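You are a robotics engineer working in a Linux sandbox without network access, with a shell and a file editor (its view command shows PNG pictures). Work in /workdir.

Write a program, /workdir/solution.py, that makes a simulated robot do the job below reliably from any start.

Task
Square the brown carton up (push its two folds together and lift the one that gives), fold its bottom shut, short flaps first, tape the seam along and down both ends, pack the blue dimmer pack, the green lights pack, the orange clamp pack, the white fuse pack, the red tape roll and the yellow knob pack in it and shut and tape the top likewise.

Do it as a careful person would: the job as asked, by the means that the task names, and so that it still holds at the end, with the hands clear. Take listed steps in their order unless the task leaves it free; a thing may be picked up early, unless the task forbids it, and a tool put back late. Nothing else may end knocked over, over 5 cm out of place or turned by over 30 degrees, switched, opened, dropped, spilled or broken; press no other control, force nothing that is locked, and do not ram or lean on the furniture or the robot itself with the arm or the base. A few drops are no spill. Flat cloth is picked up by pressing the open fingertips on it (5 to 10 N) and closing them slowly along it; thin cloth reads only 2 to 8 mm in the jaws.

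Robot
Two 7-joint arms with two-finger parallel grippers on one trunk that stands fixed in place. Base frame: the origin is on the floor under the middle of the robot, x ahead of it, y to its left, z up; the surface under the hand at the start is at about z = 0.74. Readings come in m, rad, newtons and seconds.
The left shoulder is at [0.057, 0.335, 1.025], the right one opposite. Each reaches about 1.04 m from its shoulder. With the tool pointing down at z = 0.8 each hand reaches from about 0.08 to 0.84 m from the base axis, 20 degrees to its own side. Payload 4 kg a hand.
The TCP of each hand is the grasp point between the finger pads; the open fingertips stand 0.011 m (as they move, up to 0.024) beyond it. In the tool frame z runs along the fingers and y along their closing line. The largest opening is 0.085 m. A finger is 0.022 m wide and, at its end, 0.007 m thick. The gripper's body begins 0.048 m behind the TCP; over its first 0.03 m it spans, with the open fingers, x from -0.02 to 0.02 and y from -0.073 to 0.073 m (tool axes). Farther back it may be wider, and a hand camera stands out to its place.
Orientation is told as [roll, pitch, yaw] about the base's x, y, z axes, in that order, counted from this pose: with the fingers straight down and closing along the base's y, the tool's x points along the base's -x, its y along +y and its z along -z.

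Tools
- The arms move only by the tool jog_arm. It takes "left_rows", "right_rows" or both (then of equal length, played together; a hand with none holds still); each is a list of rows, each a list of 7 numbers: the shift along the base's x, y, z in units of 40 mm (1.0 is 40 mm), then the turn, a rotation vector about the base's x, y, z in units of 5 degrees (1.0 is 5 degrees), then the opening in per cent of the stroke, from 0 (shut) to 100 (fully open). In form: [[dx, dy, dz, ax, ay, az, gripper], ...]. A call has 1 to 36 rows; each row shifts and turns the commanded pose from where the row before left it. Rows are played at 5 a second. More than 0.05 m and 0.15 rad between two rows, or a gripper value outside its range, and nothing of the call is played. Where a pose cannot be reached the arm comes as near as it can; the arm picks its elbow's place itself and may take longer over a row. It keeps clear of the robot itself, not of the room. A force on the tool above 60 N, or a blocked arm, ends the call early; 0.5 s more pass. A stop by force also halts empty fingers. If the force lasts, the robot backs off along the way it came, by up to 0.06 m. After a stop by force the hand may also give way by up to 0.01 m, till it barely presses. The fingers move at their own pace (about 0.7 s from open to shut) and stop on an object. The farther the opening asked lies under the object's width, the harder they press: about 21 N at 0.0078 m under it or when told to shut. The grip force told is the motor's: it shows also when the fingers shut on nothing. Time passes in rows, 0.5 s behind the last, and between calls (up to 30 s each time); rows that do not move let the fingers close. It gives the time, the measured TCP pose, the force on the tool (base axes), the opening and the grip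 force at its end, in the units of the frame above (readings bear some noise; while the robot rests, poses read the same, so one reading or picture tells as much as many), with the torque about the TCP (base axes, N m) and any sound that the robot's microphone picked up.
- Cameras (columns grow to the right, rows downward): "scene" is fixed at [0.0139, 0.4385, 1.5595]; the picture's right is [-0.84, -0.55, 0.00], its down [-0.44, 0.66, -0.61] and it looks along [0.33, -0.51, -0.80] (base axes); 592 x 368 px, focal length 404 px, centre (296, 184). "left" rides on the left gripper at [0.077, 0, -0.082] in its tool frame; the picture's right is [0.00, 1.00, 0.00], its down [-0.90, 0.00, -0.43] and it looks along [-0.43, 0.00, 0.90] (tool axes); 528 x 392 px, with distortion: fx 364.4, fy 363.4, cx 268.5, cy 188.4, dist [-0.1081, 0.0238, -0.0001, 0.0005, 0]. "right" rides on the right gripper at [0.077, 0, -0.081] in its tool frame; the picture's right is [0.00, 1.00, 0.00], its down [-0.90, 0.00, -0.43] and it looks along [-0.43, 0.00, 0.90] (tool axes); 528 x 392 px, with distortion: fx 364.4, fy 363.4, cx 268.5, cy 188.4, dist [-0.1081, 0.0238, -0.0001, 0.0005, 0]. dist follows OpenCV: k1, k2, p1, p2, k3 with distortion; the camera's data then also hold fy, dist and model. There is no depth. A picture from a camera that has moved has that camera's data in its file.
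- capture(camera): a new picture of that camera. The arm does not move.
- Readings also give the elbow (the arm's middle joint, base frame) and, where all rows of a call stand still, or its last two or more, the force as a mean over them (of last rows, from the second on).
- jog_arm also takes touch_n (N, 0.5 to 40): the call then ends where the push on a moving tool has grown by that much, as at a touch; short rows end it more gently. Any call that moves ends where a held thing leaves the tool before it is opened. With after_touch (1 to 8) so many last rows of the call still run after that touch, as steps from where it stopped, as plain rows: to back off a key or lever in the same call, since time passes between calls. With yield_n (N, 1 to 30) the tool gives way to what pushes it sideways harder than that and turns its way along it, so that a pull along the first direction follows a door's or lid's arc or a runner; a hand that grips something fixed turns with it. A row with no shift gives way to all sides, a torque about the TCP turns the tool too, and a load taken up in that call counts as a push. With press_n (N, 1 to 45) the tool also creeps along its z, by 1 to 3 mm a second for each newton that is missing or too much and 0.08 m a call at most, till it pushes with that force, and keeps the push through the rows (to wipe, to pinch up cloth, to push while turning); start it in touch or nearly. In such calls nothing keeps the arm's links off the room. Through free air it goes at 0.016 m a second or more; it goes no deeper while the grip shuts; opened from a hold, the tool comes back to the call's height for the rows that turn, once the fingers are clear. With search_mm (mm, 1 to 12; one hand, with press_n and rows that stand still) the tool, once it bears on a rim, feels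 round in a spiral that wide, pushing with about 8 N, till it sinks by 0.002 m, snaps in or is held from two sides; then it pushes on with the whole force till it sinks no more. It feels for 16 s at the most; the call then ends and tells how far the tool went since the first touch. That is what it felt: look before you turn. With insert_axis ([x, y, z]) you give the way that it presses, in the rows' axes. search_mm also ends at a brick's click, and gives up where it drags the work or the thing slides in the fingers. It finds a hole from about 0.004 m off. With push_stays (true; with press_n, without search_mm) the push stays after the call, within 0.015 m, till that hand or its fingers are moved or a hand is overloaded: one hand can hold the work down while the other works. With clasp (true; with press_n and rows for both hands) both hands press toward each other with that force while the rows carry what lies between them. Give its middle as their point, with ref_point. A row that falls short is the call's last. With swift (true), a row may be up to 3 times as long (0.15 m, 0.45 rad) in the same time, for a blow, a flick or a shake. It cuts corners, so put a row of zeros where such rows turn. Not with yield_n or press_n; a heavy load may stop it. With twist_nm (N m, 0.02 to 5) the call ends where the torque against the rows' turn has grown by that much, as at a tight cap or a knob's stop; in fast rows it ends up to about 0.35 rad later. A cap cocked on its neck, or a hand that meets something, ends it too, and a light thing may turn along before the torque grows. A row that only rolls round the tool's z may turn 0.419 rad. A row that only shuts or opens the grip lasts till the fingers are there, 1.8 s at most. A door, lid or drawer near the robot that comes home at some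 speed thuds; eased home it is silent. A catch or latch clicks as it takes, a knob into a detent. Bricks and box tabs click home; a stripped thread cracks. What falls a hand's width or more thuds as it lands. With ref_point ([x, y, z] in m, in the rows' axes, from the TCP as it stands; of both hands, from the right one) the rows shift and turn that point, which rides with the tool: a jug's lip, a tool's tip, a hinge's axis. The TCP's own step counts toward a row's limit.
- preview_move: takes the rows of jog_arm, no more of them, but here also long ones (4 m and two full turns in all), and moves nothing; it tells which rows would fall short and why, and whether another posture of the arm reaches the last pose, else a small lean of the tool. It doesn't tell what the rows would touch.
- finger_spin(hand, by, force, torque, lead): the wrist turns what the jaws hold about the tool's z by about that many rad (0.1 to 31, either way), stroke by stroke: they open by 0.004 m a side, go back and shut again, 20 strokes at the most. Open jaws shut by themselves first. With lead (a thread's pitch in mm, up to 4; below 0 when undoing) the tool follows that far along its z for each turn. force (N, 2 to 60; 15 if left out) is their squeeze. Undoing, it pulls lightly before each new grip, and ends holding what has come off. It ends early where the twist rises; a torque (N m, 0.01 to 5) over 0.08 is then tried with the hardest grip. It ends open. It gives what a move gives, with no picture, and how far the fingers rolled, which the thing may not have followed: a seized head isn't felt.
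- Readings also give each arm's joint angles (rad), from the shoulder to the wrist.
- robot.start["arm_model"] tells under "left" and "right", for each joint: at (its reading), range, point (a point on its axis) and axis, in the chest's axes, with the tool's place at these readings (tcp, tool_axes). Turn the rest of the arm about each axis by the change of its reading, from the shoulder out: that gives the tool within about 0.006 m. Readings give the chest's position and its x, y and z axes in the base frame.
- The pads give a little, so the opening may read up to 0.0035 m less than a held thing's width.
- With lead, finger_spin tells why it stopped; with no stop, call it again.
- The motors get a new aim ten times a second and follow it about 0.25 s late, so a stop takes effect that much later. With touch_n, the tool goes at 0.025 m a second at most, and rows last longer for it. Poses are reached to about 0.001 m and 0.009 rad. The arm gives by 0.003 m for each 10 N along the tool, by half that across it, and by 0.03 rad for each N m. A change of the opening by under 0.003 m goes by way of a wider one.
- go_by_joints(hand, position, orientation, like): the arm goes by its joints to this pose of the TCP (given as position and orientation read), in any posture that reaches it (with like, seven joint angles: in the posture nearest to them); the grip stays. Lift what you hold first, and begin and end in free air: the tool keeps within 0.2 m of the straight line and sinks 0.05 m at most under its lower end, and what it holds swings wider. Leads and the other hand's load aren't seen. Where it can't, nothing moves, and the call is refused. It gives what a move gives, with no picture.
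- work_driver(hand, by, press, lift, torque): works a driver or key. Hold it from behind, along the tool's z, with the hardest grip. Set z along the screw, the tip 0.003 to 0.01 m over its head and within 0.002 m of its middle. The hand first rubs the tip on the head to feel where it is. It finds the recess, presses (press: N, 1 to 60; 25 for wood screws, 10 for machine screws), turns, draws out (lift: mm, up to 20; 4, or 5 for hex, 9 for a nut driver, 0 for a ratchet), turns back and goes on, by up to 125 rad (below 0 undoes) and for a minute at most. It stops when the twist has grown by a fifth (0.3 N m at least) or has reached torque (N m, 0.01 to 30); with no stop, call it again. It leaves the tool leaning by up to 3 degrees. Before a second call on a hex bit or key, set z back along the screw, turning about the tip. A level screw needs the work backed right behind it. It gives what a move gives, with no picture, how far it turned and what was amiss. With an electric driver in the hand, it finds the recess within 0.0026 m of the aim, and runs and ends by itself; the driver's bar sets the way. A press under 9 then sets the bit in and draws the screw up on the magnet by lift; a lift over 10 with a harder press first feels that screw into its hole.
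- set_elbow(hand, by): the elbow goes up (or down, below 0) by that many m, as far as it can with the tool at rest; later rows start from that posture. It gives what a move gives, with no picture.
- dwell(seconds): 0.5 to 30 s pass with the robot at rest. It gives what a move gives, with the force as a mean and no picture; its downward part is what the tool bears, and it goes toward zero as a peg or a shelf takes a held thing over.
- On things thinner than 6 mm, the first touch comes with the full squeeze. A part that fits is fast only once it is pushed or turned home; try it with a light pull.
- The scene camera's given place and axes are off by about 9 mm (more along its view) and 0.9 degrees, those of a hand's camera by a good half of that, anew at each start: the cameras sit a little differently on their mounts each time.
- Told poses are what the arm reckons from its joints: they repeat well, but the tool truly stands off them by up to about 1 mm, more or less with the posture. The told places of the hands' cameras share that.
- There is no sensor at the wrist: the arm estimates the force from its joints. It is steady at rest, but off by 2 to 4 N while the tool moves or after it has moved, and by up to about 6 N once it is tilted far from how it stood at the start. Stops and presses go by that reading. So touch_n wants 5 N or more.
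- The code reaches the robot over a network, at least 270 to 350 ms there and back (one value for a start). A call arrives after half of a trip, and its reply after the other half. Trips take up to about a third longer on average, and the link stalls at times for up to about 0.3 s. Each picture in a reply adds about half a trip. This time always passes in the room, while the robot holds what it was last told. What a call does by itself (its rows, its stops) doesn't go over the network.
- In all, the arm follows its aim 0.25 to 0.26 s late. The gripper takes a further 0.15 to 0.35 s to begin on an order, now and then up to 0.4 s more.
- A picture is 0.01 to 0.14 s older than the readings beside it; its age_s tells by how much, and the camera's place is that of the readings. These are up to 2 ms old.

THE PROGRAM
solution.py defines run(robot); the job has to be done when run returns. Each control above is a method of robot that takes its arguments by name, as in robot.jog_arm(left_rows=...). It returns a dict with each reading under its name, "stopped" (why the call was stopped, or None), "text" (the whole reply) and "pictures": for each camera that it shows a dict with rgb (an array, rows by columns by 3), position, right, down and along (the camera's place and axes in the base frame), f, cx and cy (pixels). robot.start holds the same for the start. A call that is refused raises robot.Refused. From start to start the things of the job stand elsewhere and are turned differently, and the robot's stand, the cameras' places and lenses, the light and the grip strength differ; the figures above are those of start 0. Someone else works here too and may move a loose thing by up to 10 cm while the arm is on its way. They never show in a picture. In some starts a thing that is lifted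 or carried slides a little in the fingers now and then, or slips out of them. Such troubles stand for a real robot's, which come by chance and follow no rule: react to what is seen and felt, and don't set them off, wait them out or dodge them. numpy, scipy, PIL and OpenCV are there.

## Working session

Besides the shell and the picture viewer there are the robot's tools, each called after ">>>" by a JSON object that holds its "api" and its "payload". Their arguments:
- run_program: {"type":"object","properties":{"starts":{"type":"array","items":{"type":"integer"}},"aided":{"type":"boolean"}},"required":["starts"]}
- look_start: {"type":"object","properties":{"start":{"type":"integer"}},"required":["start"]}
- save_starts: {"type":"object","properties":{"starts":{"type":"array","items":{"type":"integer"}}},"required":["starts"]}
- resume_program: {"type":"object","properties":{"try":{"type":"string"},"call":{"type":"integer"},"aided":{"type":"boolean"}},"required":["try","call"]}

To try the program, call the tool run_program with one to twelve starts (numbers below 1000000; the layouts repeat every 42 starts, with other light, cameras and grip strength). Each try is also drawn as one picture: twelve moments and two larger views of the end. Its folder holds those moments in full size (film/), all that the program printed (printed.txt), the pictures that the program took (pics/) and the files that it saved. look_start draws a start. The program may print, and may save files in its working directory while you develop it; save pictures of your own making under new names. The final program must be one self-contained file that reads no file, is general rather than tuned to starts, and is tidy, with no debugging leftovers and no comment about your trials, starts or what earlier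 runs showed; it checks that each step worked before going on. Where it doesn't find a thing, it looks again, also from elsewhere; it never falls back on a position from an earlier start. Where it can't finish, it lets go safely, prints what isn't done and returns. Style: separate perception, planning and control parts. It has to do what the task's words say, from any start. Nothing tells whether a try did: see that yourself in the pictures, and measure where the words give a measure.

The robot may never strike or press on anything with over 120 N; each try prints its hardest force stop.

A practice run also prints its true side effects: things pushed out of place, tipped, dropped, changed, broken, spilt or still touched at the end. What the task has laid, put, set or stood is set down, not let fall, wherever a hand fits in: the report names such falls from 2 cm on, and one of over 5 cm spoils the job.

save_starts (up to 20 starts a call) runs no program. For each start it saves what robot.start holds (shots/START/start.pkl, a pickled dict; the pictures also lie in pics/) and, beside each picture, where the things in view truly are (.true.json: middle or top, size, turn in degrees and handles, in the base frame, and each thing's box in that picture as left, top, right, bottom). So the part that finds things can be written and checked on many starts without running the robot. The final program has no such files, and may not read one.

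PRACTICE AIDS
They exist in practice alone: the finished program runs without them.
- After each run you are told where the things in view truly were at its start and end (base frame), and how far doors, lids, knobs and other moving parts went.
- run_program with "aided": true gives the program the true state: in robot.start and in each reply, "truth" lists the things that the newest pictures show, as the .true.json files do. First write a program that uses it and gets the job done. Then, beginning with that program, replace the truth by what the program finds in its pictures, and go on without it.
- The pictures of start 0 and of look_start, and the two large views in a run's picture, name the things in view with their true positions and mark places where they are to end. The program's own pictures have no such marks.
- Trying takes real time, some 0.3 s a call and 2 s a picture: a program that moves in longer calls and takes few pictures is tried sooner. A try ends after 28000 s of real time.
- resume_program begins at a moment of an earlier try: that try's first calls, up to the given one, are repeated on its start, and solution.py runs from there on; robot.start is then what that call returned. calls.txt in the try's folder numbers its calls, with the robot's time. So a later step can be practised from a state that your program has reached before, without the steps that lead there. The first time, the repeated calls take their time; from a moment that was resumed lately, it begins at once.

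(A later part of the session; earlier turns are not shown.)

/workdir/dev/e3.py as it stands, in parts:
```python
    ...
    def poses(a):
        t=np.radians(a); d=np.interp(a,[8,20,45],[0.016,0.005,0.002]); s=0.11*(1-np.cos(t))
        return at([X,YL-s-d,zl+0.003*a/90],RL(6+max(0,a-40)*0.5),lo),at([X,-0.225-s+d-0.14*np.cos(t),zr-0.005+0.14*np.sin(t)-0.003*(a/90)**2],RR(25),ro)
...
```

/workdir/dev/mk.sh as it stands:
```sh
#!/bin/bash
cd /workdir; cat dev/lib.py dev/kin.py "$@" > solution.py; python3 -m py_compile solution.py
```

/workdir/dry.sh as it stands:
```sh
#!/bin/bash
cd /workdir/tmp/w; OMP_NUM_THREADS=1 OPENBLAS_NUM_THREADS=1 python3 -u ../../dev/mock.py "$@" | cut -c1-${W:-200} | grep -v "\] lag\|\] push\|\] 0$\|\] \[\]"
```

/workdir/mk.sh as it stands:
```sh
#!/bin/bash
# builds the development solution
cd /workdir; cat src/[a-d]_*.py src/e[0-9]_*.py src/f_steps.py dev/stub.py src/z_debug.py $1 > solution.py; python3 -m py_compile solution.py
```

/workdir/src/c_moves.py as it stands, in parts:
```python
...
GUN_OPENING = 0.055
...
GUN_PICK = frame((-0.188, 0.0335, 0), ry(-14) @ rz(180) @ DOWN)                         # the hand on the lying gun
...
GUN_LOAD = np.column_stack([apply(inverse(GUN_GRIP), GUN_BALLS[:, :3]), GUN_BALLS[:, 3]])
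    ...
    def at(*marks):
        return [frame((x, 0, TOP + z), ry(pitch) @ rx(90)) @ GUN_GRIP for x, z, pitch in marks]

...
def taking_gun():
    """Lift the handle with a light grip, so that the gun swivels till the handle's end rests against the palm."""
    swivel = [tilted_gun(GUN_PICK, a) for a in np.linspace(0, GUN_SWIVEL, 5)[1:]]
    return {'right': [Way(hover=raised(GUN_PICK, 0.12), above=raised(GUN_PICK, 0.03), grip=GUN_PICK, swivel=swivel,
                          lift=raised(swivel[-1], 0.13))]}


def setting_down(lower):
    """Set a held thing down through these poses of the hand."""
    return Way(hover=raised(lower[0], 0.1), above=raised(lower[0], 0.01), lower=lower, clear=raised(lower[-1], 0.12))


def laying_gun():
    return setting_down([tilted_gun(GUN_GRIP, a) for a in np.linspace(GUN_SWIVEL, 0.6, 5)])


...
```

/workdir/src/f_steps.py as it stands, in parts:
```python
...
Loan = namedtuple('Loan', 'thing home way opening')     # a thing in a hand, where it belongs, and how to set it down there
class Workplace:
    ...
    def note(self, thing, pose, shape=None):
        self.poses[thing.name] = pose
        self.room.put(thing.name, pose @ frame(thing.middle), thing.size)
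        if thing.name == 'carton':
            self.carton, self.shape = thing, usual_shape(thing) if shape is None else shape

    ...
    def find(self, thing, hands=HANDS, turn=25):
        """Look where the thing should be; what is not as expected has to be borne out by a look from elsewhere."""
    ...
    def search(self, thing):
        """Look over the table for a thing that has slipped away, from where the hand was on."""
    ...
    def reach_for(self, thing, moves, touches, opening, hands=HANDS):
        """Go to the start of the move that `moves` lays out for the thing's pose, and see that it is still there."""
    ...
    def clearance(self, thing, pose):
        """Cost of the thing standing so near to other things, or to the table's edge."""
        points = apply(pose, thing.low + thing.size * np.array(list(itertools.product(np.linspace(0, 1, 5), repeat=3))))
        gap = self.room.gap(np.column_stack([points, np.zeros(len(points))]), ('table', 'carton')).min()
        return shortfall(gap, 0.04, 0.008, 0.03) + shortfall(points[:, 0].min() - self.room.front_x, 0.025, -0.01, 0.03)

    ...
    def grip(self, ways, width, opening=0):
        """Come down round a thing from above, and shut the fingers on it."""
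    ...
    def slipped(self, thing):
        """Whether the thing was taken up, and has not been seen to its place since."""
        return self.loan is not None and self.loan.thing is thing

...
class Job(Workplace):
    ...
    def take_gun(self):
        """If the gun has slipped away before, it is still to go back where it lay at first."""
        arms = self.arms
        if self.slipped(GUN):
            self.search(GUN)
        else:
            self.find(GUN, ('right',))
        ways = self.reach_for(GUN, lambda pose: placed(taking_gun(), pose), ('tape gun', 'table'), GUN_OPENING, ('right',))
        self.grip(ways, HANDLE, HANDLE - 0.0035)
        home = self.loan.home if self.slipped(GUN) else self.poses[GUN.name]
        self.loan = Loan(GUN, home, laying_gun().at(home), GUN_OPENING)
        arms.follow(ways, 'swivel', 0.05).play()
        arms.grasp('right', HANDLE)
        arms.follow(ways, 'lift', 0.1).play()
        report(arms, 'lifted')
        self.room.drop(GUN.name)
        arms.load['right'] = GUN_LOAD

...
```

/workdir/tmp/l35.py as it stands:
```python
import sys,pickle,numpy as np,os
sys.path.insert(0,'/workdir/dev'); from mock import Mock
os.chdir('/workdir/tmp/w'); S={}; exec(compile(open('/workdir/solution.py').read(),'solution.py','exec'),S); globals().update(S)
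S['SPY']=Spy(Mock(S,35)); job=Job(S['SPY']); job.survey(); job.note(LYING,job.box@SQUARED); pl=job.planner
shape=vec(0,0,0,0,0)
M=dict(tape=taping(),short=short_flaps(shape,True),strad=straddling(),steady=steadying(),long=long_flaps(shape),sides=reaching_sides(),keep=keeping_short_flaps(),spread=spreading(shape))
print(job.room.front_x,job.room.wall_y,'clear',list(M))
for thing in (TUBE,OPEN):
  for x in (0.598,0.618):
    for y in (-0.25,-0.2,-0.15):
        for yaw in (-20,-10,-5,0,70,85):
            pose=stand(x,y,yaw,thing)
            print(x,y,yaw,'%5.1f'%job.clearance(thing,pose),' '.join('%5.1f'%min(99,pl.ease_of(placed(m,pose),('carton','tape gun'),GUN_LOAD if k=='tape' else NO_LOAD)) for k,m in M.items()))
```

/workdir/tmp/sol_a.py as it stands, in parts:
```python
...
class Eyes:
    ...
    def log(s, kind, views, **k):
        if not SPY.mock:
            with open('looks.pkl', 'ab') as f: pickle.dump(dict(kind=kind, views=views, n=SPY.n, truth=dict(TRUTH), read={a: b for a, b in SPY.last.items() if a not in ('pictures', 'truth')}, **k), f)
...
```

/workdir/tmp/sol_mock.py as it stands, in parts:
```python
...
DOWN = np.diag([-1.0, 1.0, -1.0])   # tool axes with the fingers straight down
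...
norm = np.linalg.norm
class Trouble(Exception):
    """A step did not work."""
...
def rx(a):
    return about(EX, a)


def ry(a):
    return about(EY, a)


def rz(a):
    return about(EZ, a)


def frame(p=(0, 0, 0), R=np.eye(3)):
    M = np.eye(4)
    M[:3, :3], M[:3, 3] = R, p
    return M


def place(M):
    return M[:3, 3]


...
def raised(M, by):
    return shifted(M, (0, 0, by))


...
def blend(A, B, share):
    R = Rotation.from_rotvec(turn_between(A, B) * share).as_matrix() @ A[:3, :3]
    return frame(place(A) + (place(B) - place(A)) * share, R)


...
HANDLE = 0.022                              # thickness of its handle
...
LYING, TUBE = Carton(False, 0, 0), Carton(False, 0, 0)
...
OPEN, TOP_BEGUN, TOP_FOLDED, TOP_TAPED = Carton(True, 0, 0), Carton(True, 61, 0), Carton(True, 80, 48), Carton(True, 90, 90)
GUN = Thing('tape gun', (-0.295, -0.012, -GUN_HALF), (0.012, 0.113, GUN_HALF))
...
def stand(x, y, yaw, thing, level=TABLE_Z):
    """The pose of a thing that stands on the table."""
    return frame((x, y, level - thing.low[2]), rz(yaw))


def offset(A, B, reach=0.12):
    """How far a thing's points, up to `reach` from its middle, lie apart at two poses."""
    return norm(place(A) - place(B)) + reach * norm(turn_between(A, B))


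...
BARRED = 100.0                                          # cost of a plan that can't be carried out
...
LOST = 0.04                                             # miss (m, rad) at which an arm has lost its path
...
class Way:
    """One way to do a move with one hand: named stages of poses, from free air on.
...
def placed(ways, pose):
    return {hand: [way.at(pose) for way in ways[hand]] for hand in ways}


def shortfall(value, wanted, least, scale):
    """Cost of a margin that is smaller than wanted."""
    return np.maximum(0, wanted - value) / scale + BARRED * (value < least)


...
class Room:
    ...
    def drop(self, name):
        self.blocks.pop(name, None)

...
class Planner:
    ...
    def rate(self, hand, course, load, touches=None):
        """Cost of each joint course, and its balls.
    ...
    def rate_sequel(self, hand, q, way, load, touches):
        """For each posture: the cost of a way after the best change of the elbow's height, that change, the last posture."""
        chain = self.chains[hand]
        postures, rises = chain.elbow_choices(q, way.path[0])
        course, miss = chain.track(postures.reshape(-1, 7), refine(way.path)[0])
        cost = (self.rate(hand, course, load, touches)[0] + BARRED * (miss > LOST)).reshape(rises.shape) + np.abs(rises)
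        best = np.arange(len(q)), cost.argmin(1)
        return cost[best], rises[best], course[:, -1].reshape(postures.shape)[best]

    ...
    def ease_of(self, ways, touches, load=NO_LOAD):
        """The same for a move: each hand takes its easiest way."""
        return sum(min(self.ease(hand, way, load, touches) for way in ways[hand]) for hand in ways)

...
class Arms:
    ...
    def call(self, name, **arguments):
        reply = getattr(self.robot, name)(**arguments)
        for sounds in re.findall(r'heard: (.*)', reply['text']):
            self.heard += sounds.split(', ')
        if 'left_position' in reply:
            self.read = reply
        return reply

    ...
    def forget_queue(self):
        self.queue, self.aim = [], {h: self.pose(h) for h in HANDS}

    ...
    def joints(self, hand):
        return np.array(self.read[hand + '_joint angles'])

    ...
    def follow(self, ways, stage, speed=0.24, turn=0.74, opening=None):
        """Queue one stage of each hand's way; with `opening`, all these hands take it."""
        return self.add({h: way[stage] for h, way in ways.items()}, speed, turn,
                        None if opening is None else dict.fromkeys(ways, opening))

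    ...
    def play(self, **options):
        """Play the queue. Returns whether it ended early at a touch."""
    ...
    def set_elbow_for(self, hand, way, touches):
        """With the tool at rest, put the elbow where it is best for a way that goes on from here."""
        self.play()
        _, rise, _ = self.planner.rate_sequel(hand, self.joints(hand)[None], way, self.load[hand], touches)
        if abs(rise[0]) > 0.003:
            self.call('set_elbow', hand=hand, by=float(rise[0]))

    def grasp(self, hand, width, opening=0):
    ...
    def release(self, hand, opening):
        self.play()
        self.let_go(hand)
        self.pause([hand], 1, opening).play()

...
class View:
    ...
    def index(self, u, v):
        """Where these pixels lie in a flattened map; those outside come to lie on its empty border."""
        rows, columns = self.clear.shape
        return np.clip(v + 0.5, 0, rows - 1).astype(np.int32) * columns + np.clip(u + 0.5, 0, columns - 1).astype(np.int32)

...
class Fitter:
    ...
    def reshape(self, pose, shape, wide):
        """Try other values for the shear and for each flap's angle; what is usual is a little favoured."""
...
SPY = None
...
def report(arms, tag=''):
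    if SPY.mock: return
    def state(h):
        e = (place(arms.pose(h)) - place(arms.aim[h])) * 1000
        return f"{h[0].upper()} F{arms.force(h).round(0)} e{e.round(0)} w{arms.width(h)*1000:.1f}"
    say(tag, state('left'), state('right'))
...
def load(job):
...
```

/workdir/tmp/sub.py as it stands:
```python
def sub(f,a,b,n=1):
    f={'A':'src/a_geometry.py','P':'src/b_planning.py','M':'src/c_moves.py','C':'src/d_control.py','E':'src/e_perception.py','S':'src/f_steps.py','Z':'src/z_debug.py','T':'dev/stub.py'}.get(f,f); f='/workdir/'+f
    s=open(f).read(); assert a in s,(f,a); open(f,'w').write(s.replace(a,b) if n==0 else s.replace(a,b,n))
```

View /workdir/runs/072_start105/film.png

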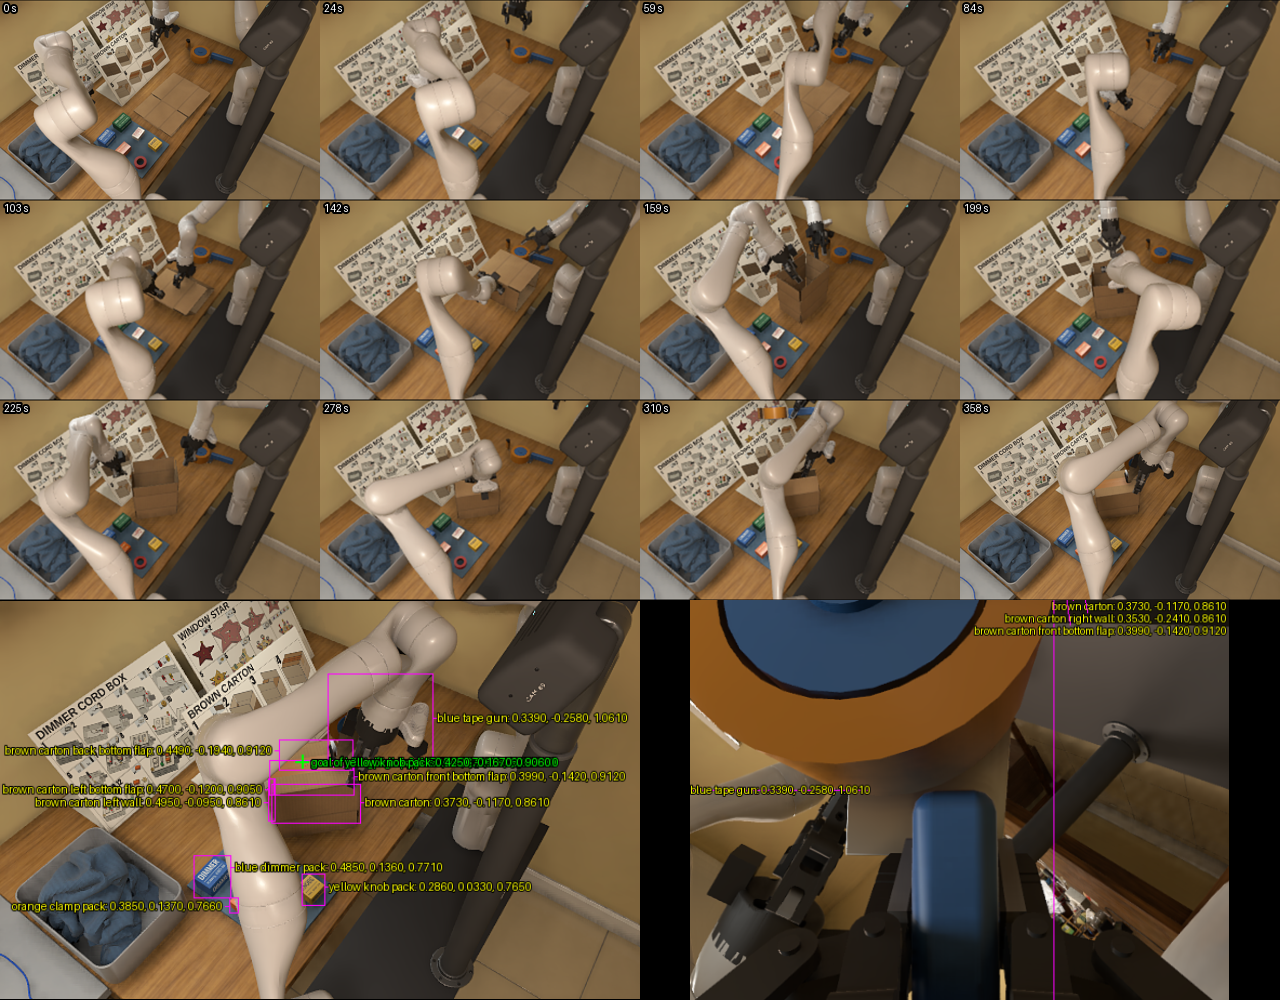

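```bash
cd /workdir && python3 - <<'EOF'
import numpy as np,glob
for f in sorted(glob.glob('/workdir/runs/072*/log.txt')+glob.glob('/workdir/runs/06[14]*/log.txt')):
    prev=None; s=''
    for l in open(f):
        n,name,k,r=eval(l)
        if name=='set_elbow': s+=' [%d %.3f->%.3f z%.2f dt%.1f d%.2f]'%(n,k['by'],r['right_elbow'][2]-prev['right_elbow'][2],prev['right_elbow'][2],r['t']-prev['t'],np.linalg.norm(np.array(r['left_position'])-r['right_position']))
        prev=r
    print(f.split('/')[3],s)
EOF
```

```text
061_start76  [113 -0.067->-0.073 z1.39 dt1.9 d0.26] [297 0.023->0.018 z1.30 dt1.6 d0.25] [299 0.034->0.034 z1.30 dt1.5 d0.26]
061_start78  [284 0.036->0.032 z1.29 dt1.8 d0.25] [286 0.016->0.002 z1.36 dt1.7 d0.26]
061_start79 
061_start80  [118 -0.036->-0.040 z1.33 dt1.7 d0.25]
061_start81  [114 -0.043->-0.039 z1.37 dt2.0 d0.25] [116 -0.051->-0.047 z1.25 dt1.5 d0.26] [191 -0.043->-0.040 z1.37 dt2.0 d0.25] [193 -0.051->-0.050 z1.24 dt1.5 d0.26]
061_start82  [127 0.022->0.018 z1.32 dt1.5 d0.25] [328 0.041->0.035 z1.29 dt1.9 d0.25] [330 0.020->0.018 z1.36 dt1.7 d0.26]
061_start83  [109 0.033->0.030 z1.37 dt1.6 d0.26] [291 0.044->0.038 z1.28 dt2.0 d0.25] [293 0.025->0.003 z1.34 dt1.9 d0.26]
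061_start84  [130 -0.026->-0.024 z1.37 dt2.0 d0.25] [132 0.019->0.015 z1.40 dt1.5 d0.26] [333 0.039->0.034 z1.31 dt2.0 d0.25] [335 0.020->0.017 z1.34 dt1.7 d0.26]
061_start85 
064_start86  [136 -0.048->-0.052 z1.43 dt2.3 d0.26] [315 -0.035->-0.037 z1.39 dt2.4 d0.26]
064_start88 
064_start89  [122 -0.034->-0.034 z1.36 dt1.5 d0.26] [291 0.017->0.015 z1.31 dt1.5 d0.25]
064_start90  [120 0.021->0.017 z1.32 dt1.5 d0.25] [294 0.041->0.036 z1.28 dt1.8 d0.25] [296 0.024->0.021 z1.34 dt1.6 d0.26]
064_start91  [124 -0.041->-0.040 z1.32 dt1.6 d0.26] [345 0.046->0.045 z1.24 dt1.6 d0.26]
064_start92 
064_start93 
064_start94  [352 0.036->0.033 z1.30 dt1.5 d0.26]
064_start95  [124 -0.050->-0.048 z1.37 dt1.9 d0.25] [324 -0.037->-0.035 z1.30 dt1.5 d0.26]
072_start100  [121 0.048->0.042 z1.28 dt1.8 d0.25] [305 0.038->0.034 z1.29 dt1.5 d0.26]
072_start101 
072_start102  [118 0.018->0.014 z1.32 dt1.5 d0.25] [328 0.043->0.038 z1.28 dt1.8 d0.25] [330 0.026->0.022 z1.34 dt1.5 d0.26]
072_start104 
072_start105  [117 0.122->0.024 z1.21 dt3.1 d0.25]
072_start96  [112 0.022->0.016 z1.29 dt1.5 d0.25] [114 0.035->0.008 z1.35 dt1.8 d0.26] [306 0.040->0.033 z1.28 dt1.8 d0.25] [308 0.020->0.014 z1.36 dt1.5 d0.26]
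072_start97  [125 0.018->0.015 z1.33 dt1.4 d0.25] [302 0.040->0.033 z1.29 dt1.8 d0.25] [304 0.019->0.017 z1.35 dt1.6 d0.26]
072_start98  [303 0.022->0.017 z1.30 dt1.5 d0.25] [305 0.032->0.029 z1.31 dt1.6 d0.26]
072_start99  [110 0.022->0.018 z1.30 dt1.4 d0.25]
```

```bash
cd /workdir/tmp && cat > ed11.py <<'EOF'
from sub import sub
sub('P', '''        cost = (self.rate(hand, course, load, touches)[0] + BARRED * (miss > LOST)).reshape(rises.shape) + np.abs(rises)
''', '''        cost = (self.rate(hand, course, load, touches)[0] + BARRED * (miss > LOST)).reshape(rises.shape)
        cost += np.abs(rises) + shortfall(-np.abs(rises), -0.045, -0.09, 0.015)     # the elbow may not go far
''')
sub('C', '''        _, rise, _ = self.planner.rate_sequel(hand, self.joints(hand)[None], way, self.load[hand], touches)
        if abs(rise[0]) > 0.003:
            self.call('set_elbow', hand=hand, by=float(rise[0]))
''', '''        for enough in (0.003, 0.025, 0.025):
            _, (rise,), _ = self.planner.rate_sequel(hand, self.joints(hand)[None], way, self.load[hand], touches)
            if abs(rise) <= enough:
                break
            self.call('set_elbow', hand=hand, by=float(rise))
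''')
sub('M', '''def setting_down(lower):''', '''def drawing_gun(start, goal):
    """Draw the gun by its handle over the table; one move for each hand."""
    course = [raised(blend(start, goal, share), 0.004) for share in np.linspace(0, 1, 4)]
    grips = [frame(place(GUN_PICK), rx(roll) @ ry(pitch) @ rz(turn) @ DOWN)
             for roll, pitch, turn in itertools.product((0, -12, 12), (0, -20, 20), (0, 180))]
    return [{hand: [Way(1 + 20 * grip[2, 1] ** 2, hover=raised(start @ grip, 0.12), above=raised(start @ grip, 0.03), grip=start @ grip,
                        draw=course @ grip, land=goal @ grip, clear=raised(goal @ grip, 0.12)) for grip in grips]} for hand in ('right', 'left')]


def setting_down(lower):''')
sub('S', '''        ways = self.reach_for(GUN, lambda pose: placed(taking_gun(), pose), ('tape gun', 'table'), GUN_OPENING, ('right',))
        self.grip(ways, HANDLE, HANDLE - 0.0035)
''', '''        try:
            ways = self.reach_for(GUN, lambda pose: placed(taking_gun(), pose), ('tape gun', 'table'), GUN_OPENING, ('right',))
        except Trouble:
            self.draw_gun_toward(self.gun_home)
            raise
        self.grip(ways, HANDLE, HANDLE - 0.0035)
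''')
EOF
grep -n "home" ../src/f_steps.py
```

```text
6:Loan = namedtuple('Loan', 'thing home way opening')     # a thing in a hand, where it belongs, and how to set it down there
244:            thing, home, way, opening = self.loan
249:            self.note(thing, home)
483:        home = self.loan.home if self.slipped(GUN) else self.poses[GUN.name]
484:        self.loan = Loan(GUN, home, laying_gun().at(home), GUN_OPENING)
622:        arms, home = self.arms, self.loan.home
629:        if pose[2, 2] < 0.9999 or offset(pose, home, 0) > 0.02:
630:            self.fetch(good, home)
633:    def fetch(self, good, home):
635:            ways = fetching(good, pose, home)
643:        self.loan = Loan(good, home, setting_down(way['put']), arms.opening[hand])
648:        self.note(good, home)
```

```bash
cd /workdir/tmp && python3 - <<'EOF'
s=open('ed11.py').read()
s=s[:s.index("sub('S'")]
s+='''
sub('A', """def vec(*values):""", \'\'\'class NoWay(Trouble):
    """The arms can't do a move where it is wanted."""


def vec(*values):\'\'\')
sub('S', "raise Trouble('the arms find no way to do it')", "raise NoWay('the arms find no way to do it')")
sub('S', """        arms = self.arms
        if self.slipped(GUN):
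            self.search(GUN)
        else:
            self.find(GUN, ('right',))
        ways = self.reach_for(GUN, lambda pose: placed(taking_gun(), pose), ('tape gun', 'table'), GUN_OPENING, ('right',))
        self.grip(ways, HANDLE, HANDLE - 0.0035)
        home = self.loan.home if self.slipped(GUN) else self.poses[GUN.name]
""", """        arms, slipped = self.arms, self.slipped(GUN)
        home = self.loan.home if slipped else self.poses[GUN.name]
        if slipped:
            self.search(GUN)
        else:
            self.find(GUN, ('right',))
        try:
            ways = self.reach_for(GUN, lambda pose: placed(taking_gun(), pose), ('tape gun', 'table'), GUN_OPENING, ('right',))
        except NoWay:
            self.draw_gun(home, 0.12 if slipped else 0.04)
            raise
        self.grip(ways, HANDLE, HANDLE - 0.0035)
        home = home if slipped else self.poses[GUN.name]
""")
sub('S', """    def press_on(self""", \'\'\'    def draw_gun(self, toward, far):
        """Draw a gun that can't be taken up where it lies some way toward a better place."""
        arms, pose = self.arms, self.poses[GUN.name]
        goal = blend(pose, toward, far / max(far, offset(pose, toward)))
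        ways = self.reach_for(GUN, lambda pose: drawing_gun(pose, goal), ('tape gun', 'table'), GUN_OPENING)
        hand, = ways
        try:
            self.grip(ways, HANDLE)
            arms.follow(ways, 'draw', 0.05, 0.3).follow(ways, 'land', 0.04).play()
            report(arms, 'drawn')
            self.note(GUN, goal)
        finally:
            arms.release(hand, GUN_OPENING)
        arms.follow(ways, 'clear').play()

    def press_on(self\'\'\')
'''
open('ed11.py','w').write(s)
EOF
python3 ed11.py && cd .. && ./mk.sh && echo 5 > last.txt && echo /workdir/runs/072_start104/ck_5.pkl > resume.txt && cat > hook.txt <<'EOF'
arms.forget_queue(); SPY.n = 106; arms.last_held = arms.pose('right'); arms.opening['right'] = 0
job.loan = Loan(GUN, job.poses[GUN.name], laying_gun().at(job.poses[GUN.name]), GUN_OPENING); job.room.drop(GUN.name)
EOF
grep "find GUN" runs/072_start104/out.txt; sed -n 104,107p runs/072_start104/calls.txt
```

```text
[21 40s] find GUN r [ 0.652 -0.677] -0 off 57 e0.40 c1.02 s0.97 err [ 0.1 -2.8  0.  -0.5] 
[96 307s] find GUN r [ 0.653 -0.676] -0 off 3 e0.50 c0.96 s1.00 err [ 1.7 -1.8  0.  -0.2] 
104 323.9 s jog_arm
105 327.6 s jog_arm
106 328.7 s go_by_joints
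107 330.9 s jog_arm
```

>>> {"api": "resume_program", "payload": {"try": "072_start104", "call": 106, "aided": true}}

```text
start 104: the program ran to its end; ended at 499 s after 65 calls; force stops 0; side effects: none; picture: runs/073_start104/film.png
truly, at the start (base frame, m): brown carton middle [0.47, -0.225, 0.742], turned -90.0 degrees; blue dimmer pack middle [0.59, 0.092, 0.771], turned -88.0 degrees; brown carton inside top [0.425, -0.225, 0.813], turned -90.0 degrees; green lights pack middle [0.59, -0.014, 0.771], turned -92.0 degrees; orange clamp pack middle [0.49, 0.092, 0.766], turned -93.0 degrees; white fuse pack middle [0.49, -0.014, 0.762], turned -86.0 degrees; red tape roll middle [0.392, 0.092, 0.76], turned -90.0 degrees; yellow knob pack middle [0.392, -0.014, 0.765], turned -94.0 degrees; brown carton back wall middle [0.47, -0.365, 0.751], turned to 178.0 degrees (shut 90.0, open 0.0); brown carton back top flap middle [0.556, -0.365, 0.751], turned to 0.0 degrees (shut 90.0, open 0.0); brown carton back bottom flap middle [0.384, -0.365, 0.751], turned to 0.0 degrees (shut 90.0, open 0.0); brown carton front top flap middle [0.556, -0.225, 0.742], turned to 0.0 degrees (shut 90.0, open 0.0); brown carton left wall middle [0.47, -0.195, 0.748], turned to 2.0 degrees (shut 90.0, open 0.0); goods board middle [0.49, 0.04, 0.745], turned -90.0 degrees; brown carton left top flap middle [0.553, -0.195, 0.748], turned to 0.0 degrees (shut 90.0, open 0.0); carton leaflet middle [0.76, -0.295, 0.873], turned -90.0 degrees
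truly, at the end (base frame, m): brown carton middle [0.402, -0.132, 0.861], turned -143.0 degrees; blue dimmer pack middle [0.59, 0.092, 0.771], turned -88.0 degrees; brown carton inside top [0.445, -0.189, 0.906], turned -143.0 degrees; green lights pack middle [0.59, -0.014, 0.771], turned -92.0 degrees; orange clamp pack middle [0.49, 0.092, 0.766], turned -93.0 degrees; white fuse pack middle [0.49, -0.014, 0.762], turned -86.0 degrees; red tape roll middle [0.392, 0.092, 0.76], turned -90.0 degrees; yellow knob pack middle [0.392, -0.014, 0.765], turned -94.0 degrees; brown carton right bottom flap middle [0.391, -0.229, 0.906], turned to 94.0 degrees (shut 90.0, open 0.0); brown carton right wall middle [0.363, -0.25, 0.861], turned to 89.5 degrees (shut 90.0, open 0.0); brown carton left bottom flap middle [0.497, -0.15, 0.907], turned to 91.3 degrees (shut 90.0, open 0.0); brown carton back bottom flap middle [0.466, -0.219, 0.912], turned to 90.1 degrees (shut 90.0, open 0.0); brown carton front bottom flap middle [0.423, -0.16, 0.912], turned to 90.4 degrees (shut 90.0, open 0.0); brown carton left wall middle [0.526, -0.129, 0.861], turned to 89.5 degrees (shut 90.0, open 0.0); brown carton back wall middle [0.487, -0.248, 0.861], turned to 90.5 degrees (shut 90.0, open 0.0); brown carton right top flap middle [0.363, -0.25, 0.779], turned to -0.0 degrees (shut 90.0, open 0.0)
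truly, parts that move: brown carton back wall turns from 90 (shut) to 0 (open) degrees: 178 at the start, 45 to 178 on the way, 90.5 at the end; brown carton back top flap turns from 90 (shut) to 0 (open) degrees: 0 at the start, 0 to 2 on the way, 1.2 at the end; brown carton back bottom flap turns from 90 (shut) to 0 (open) degrees: 0 at the start, -20.7 to 90.3 on the way, 90.1 at the end; brown carton front top flap turns from 90 (shut) to 0 (open) degrees: 0 at the start, 0 to 1.4 on the way, 0.9 at the end; brown carton left wall turns from 90 (shut) to 0 (open) degrees: 2 at the start, 2 to 135 on the way, 89.5 at the end; brown carton left top flap turns from 90 (shut) to 0 (open) degrees: 0 at the start, 0 to 0 on the way, -0 at the end; brown carton front bottom flap turns from 90 (shut) to 0 (open) degrees: 0 at the start, -20.2 to 90.4 on the way, 90.4 at the end; brown carton left bottom flap turns from 90 (shut) to 0 (open) degrees: 0 at the start, 0 to 147 on the way, 91.3 at the end
```

```bash
cd /workdir && cut -c1-180 runs/$(ls -t runs | head -1)/out.txt
```

```text
/workdir/runs/072_start104/ck_5.pkl 328.7
[106 329s] STEP 5 tape the bottom call 106 cpu 1 real 486
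[106 329s]   plan look look_down 0.0s cost 100.0 []
[108 331s] FALLEN GUN [ 0.49 -0.64] [ 0.492 -0.686  0.769] 29 tilt 0 e0.50 c1.03 s0.94 true [ 0.51  -0.624  0.769] yaw 0 tilt 0 age 39
[108 331s]   plan look look_down 0.0s cost 100.0 []
[110 336s]   plan look look_down 0.0s cost 100.0 []
[112 341s] FALLEN GUN [ 0.49 -0.69] [ 0.492 -0.686  0.769] 29 tilt 0 e0.49 c0.95 s1.00 true [ 0.51  -0.624  0.769] yaw 0 tilt 0 age 43
[112 341s]   plan tape take_gun 0.3s cost 100.0 []
[114 352s]   plan tape take_gun 0.2s cost 100.0 []
[114 352s]   plan take_gun draw_gun 0.0s cost 100.0 []
[116 357s] moved GUN 5 e0.55 c1.35 s0.52 true [ 3.3 -2.9  0.  -0.7]
[119 364s] gripped L F[ 1.  0. -0.] e[ 1. -0. -0.] w85.3 R F[ 0. -0.  1.] e[-1.  1.  0.] w22.0
[120 367s] drawn L F[-0.  0.  0.] e[ 1. -0. -0.] w85.3 R F[ 1. -1.  1.] e[0. 0. 1.] w22.0
Trying again to tape the bottom: the arms find no way to do it.
[122 371s] TROUBLE ['tape', 'take_gun', 'reach_for', 'approach']
[122 371s]  L F[ 0. -0. -0.] e[ 1. -0.  0.] w85.3 R F[-0. -2.  0.] e[-1. -0.  1.] w55.5
[123 373s]   plan look look_down 1.0s cost 100.0 []
[125 381s] FALLEN GUN [ 0.46 -0.64] [ 0.511 -0.626  0.769] -1 tilt 0 e0.53 c1.06 s0.89 true [ 0.509 -0.625  0.769] yaw -1 tilt 0 age 0
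[125 381s]   plan look look_down 0.0s cost 100.0 []
[127 385s]   plan look look_down 0.0s cost 100.0 []
[129 390s] FALLEN GUN [ 0.51 -0.63] [ 0.512 -0.625  0.769] -1 tilt 0 e0.47 c0.99 s1.00 true [ 0.509 -0.625  0.769] yaw -1 tilt 0 age 0
[134 401s] gripped L F[0. 1. 1.] e[ 0.  0. -0.] w85.3 R F[0. 2. 1.] e[-1. -0. -0.] w22.0
[137 407s] lifted L F[0. 1. 1.] e[ 0. -0. -0.] w85.3 R F[ 0.  1. -6.] e[-1. -1. -0.] w22.0
[143 420s] GRIP [ 1.  0. -1.] 1.6 0
[144 424s] straddled L F[ 0.  0. 14.] e[ 1. -1. 11.] w71.6 R F[ 2.  1. -3.] e[-0.  0.  0.] w22.0
[146 429s] lag 0.0113 0.0
[147 430s] lag 0.0094 -0.0018
[147 430s] far L F[ 0.  0. 13.] e[-1. -1. 10.] w71.6 R F[ 6.  3. -3.] e[2. 2. 1.] w22.0
[148 435s] half L F[-1.  0. 12.] e[-0. -0. 10.] w71.6 R F[4. 1. 5.] e[-1.  1.  4.] w22.0
  [149] TEXT ['stopped in row 3 (left hand): the held thing left the tool; the commanded pose is now the measured one']
[151 446s] along L F[1. 0. 0.] e[-0.  1. -3.] w70.0 R F[1. 2. 8.] e[2. 1. 4.] w22.0
[153 452s] steadied L F[ 1.  4. 22.] e[ 1. -2. 13.] w40.4 R F[2. 2. 7.] e[2. 0. 3.] w22.0
[155 457s] lag 0.0063 0.0
[155 457s] near L F[ 1.  3. 21.] e[ 1. -2. 13.] w40.4 R F[-5. -2. -2.] e[-3. -0.  0.] w22.0
[156 459s] leg L F[ 1.  4. 22.] e[ 1. -2. 13.] w40.4 R F[-5. -1. -1.] e[-2. -1.  1.] w22.0
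[156 459s] HEARD rrrrrrrrrr
  [157] TEXT ['heard: snap']
[157 462s] cut L F[ 1.  3. 21.] e[ 1. -2. 13.] w40.4 R F[-6. -3. -4.] e[-3. -1.  1.] w22.4
  [158] TEXT ['stopped in row 10 (left hand): the held thing left the tool; the commanded pose is now the measured one']
[159 466s] HEARD ['snap']
[160 466s] GRIP [ 1.  0. -1.] 2.8 0
[167 487s] find BOTTOM_TAPED l [ 0.444 -0.189] 37 off 2 e0.50 c0.77 s1.00 [ 0 90 90 90 90] err [-0.3  1.   0.  -0.2] 
[167 487s] SEAM 1.00
[169 491s] LEG 1 0.062
[171 498s] LEG -1 0.060
[171 498s] DONE
```

```bash
cd /workdir && rm -f hook.txt last.txt; cat tmp/l35c.py; python3 dev/layouts.py 2>/dev/null | head -50
```

```text
exec(open('/workdir/tmp/l35.py').read().split("print(job.room")[0])
print(list(M))
for thing in (TUBE,OPEN):
  for x in (0.578,0.598):
    for y in (-0.194,-0.169,-0.144,-0.119):
        for yaw in range(-50,21,5):
            pose=stand(x,y,yaw,thing)
            c=job.clearance(thing,pose)
            if c>50: continue
            t=pl.ease_of(placed(M['tape'],pose),('carton','tape gun'),GUN_LOAD)
            if t<50 and x<0.63: print(thing.shut,x,y,yaw,'%5.1f'%c,' '.join('%5.1f'%min(99,pl.ease_of(placed(m,pose),('carton','tape gun'),GUN_LOAD if k=='tape' else NO_LOAD)) for k,m in M.items()))
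```

```bash
cd /workdir && timeout 100 ./dry.sh 35 | tail -20 | cut -c1-200; ls shots/35/pics
```

```text
===== 35
[0 0s] STEP 0 find the things call 0 cpu 0 real 0
[8 13s]   plan survey look 0.0s cost 100.0 []
[8 13s]   plan survey look 0.0s cost 100.0 []
[8 13s]   plan survey look 0.0s cost 100.0 []
[11 16s]   plan survey look 0.0s cost 100.0 []
[11 16s]   plan survey look 0.0s cost 100.0 []
[16 26s] STEP 1 square the carton up call 16 cpu 1 real 1
[18 28s]   spot lay_ready 0.1s [ 0.648 -0.179] 0 0.0 [0.6 0. ]
[25 39s]   spot lay_ready 0.0s [ 0.648 -0.179] 0 0.0 [0. 0.]
[39 81s] STEP 2 stand it bottom up call 39 cpu 4 real 3
Trying again to stand it bottom up: there is no room on the table that the arms reach.
[39 81s] TROUBLE ['stand_up', 'station', '_spy_easiest', 'easiest']
Trying again to stand it bottom up: there is no room on the table that the arms reach.
[40 83s] TROUBLE ['stand_up', 'station', '_spy_easiest', 'easiest']
Trying again to stand it bottom up: there is no room on the table that the arms reach.
[40 83s] TROUBLE ['stand_up', 'station', '_spy_easiest', 'easiest']
Trying again to stand it bottom up: there is no room on the table that the arms reach.
[40 83s] TROUBLE ['stand_up', 'station', '_spy_easiest', 'easiest']
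[40 83s] FAILED (Trouble('there is no room on the table that the arms reach'), ['do', 'stand_up', 'station', '_spy_easiest', 'easiest'])
000_left.json
000_left.png
000_left.true.json
000_right.json
000_right.png
000_right.true.json
000_scene.json
000_scene.png
000_scene.true.json
```

```bash
cd /workdir && cat tmp/l35.py; cp solution.py tmp/sol_mock.py; timeout 200 python3 tmp/l35c.py 2>&1 | head -70
```

```text
import sys,pickle,numpy as np,os
sys.path.insert(0,'/workdir/dev'); from mock import Mock
os.chdir('/workdir/tmp/w'); S={}; exec(compile(open('/workdir/solution.py').read(),'solution.py','exec'),S); globals().update(S)
S['SPY']=Spy(Mock(S,35)); job=Job(S['SPY']); job.survey(); job.note(LYING,job.box@SQUARED); pl=job.planner
shape=vec(0,0,0,0,0)
M=dict(tape=taping(),short=short_flaps(shape,True),strad=straddling(),steady=steadying(),long=long_flaps(shape),sides=reaching_sides(),keep=keeping_short_flaps(),spread=spreading(shape))
print(job.room.front_x,job.room.wall_y,'clear',list(M))
for thing in (TUBE,OPEN):
  for x in (0.598,0.618):
    for y in (-0.25,-0.2,-0.15):
        for yaw in (-20,-10,-5,0,70,85):
            pose=stand(x,y,yaw,thing)
            print(x,y,yaw,'%5.1f'%job.clearance(thing,pose),' '.join('%5.1f'%min(99,pl.ease_of(placed(m,pose),('carton','tape gun'),GUN_LOAD if k=='tape' else NO_LOAD)) for k,m in M.items()))
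[8 13s]   plan survey look 0.0s cost 100.0 []
[8 13s]   plan survey look 0.0s cost 100.0 []
[8 13s]   plan survey look 0.0s cost 100.0 []
[11 16s]   plan survey look 0.0s cost 100.0 []
[11 16s]   plan survey look 0.0s cost 100.0 []
['tape', 'short', 'strad', 'steady', 'long', 'sides', 'keep', 'spread']
```

View /workdir/shots/35/pics/000_scene.png

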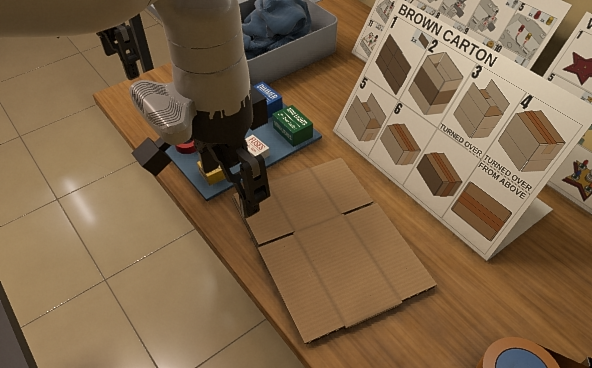

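```bash
cd /workdir && cat > tmp/l35d.py <<'EOF'
exec(open('/workdir/tmp/l35.py').read().split("print(job.room")[0])
print(list(M), job.room.front_x, job.room.wall_y)
for thing in (TUBE,OPEN):
  for x in (0.588,0.618):
    for y in np.arange(-0.42,-0.05,0.06):
        s=''
        for yaw in range(-180,180,10):
            pose=stand(x,y,yaw,thing)
            c=job.clearance(thing,pose)
            t=pl.ease_of(placed(M['tape'],pose),('carton','tape gun'),GUN_LOAD)
            if t<50: s+=' %d:%.1f%s'%(yaw,t,'*' if c>50 else '')
        print(thing.shut,x,'%.2f'%y,s)
EOF
timeout 300 python3 tmp/l35d.py 2>&1 | grep -v plan
```

```text
['tape', 'short', 'strad', 'steady', 'long', 'sides', 'keep', 'spread'] 0.49800000000000005 -0.774
False 0.588 -0.42  -120:0.0* -110:0.0* -100:0.0* -90:0.0* -80:0.0* -70:0.0*
False 0.588 -0.36  -120:0.4* -110:0.0* -100:0.0 -90:0.0 -80:0.0 -70:0.0* -60:0.0*
False 0.588 -0.30  -110:0.0* -100:0.0 -90:0.0 -80:0.0 -70:0.0* -60:0.0*
False 0.588 -0.24  -100:0.0 -90:0.0 -80:0.0 -70:0.0* -60:0.0* -50:0.0*
False 0.588 -0.18  -100:1.0 -90:0.0 -80:0.0 -70:0.0* -60:0.0* -50:0.0* -40:0.0*
False 0.588 -0.12  -90:0.1* -80:0.0* -70:0.0* -60:0.0* -50:0.0* -40:0.0*
False 0.588 -0.06  -80:0.0* -70:0.0* -60:0.0* -50:0.0* -40:0.0* -30:0.0*
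False 0.618 -0.42  -120:0.0* -110:0.0* -100:0.0* -90:0.0* -80:0.0* -70:0.0*
False 0.618 -0.36  -110:0.0 -100:0.0 -90:0.0 -80:0.0 -70:0.0 -60:0.0
False 0.618 -0.30  -110:0.3 -100:0.0 -90:0.0 -80:0.0 -70:0.0 -60:0.0
False 0.618 -0.24  -100:0.0 -90:0.0 -80:0.0 -70:0.0 -60:0.0 -50:0.0
False 0.618 -0.18  -90:0.0 -80:0.0 -70:0.0 -60:0.0 -50:0.0 -40:0.0
False 0.618 -0.12  -90:1.0* -80:0.0* -70:0.0* -60:0.0* -50:0.0* -40:0.0*
False 0.618 -0.06  -80:0.0* -70:0.0* -60:0.0* -50:0.0* -40:0.0* -30:0.8*
True 0.588 -0.42  -130:1.5* -120:0.0* -110:0.0* -100:0.0* -90:0.0* -80:0.0* -70:0.0*
True 0.588 -0.36  -120:0.0* -110:0.0* -100:0.0 -90:0.0 -80:0.0 -70:0.0*
True 0.588 -0.30  -110:0.0* -100:0.0 -90:0.0 -80:0.0 -70:0.0* -60:0.0*
True 0.588 -0.24  -110:1.3* -100:0.0 -90:0.0 -80:0.0 -70:0.0* -60:0.0* -50:0.0*
True 0.588 -0.18  -100:0.3 -90:0.0 -80:0.0 -70:0.0* -60:0.0* -50:0.0*
True 0.588 -0.12  -70:0.8* -60:0.0* -50:0.0* -40:0.0*
True 0.588 -0.06  -70:1.2* -60:0.3* -50:0.0* -40:0.0* -30:0.0*
True 0.618 -0.42  -120:0.0* -110:0.0* -100:0.0* -90:0.0* -80:0.0* -70:0.0*
True 0.618 -0.36  -120:1.2 -110:0.0 -100:0.0 -90:0.0 -80:0.0 -70:0.0 -60:0.0
True 0.618 -0.30  -110:0.0 -100:0.0 -90:0.0 -80:0.0 -70:0.0 -60:0.0
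True 0.618 -0.24  -100:0.0 -90:0.0 -80:0.0 -70:0.0 -60:0.0 -50:0.0
True 0.618 -0.18  -100:1.4 -90:0.0 -80:0.0 -70:0.0 -60:0.0 -50:0.0
True 0.618 -0.12  -60:0.8* -50:0.0* -40:0.0*
True 0.618 -0.06  -50:1.1* -40:0.5* -30:0.0*
```

```bash
cd /workdir && ls hook.txt last.txt 2>/dev/null; ./mk.sh && mkdir -p old/v74 && cp src/*.py old/v74/
```

```text
(no output)
```

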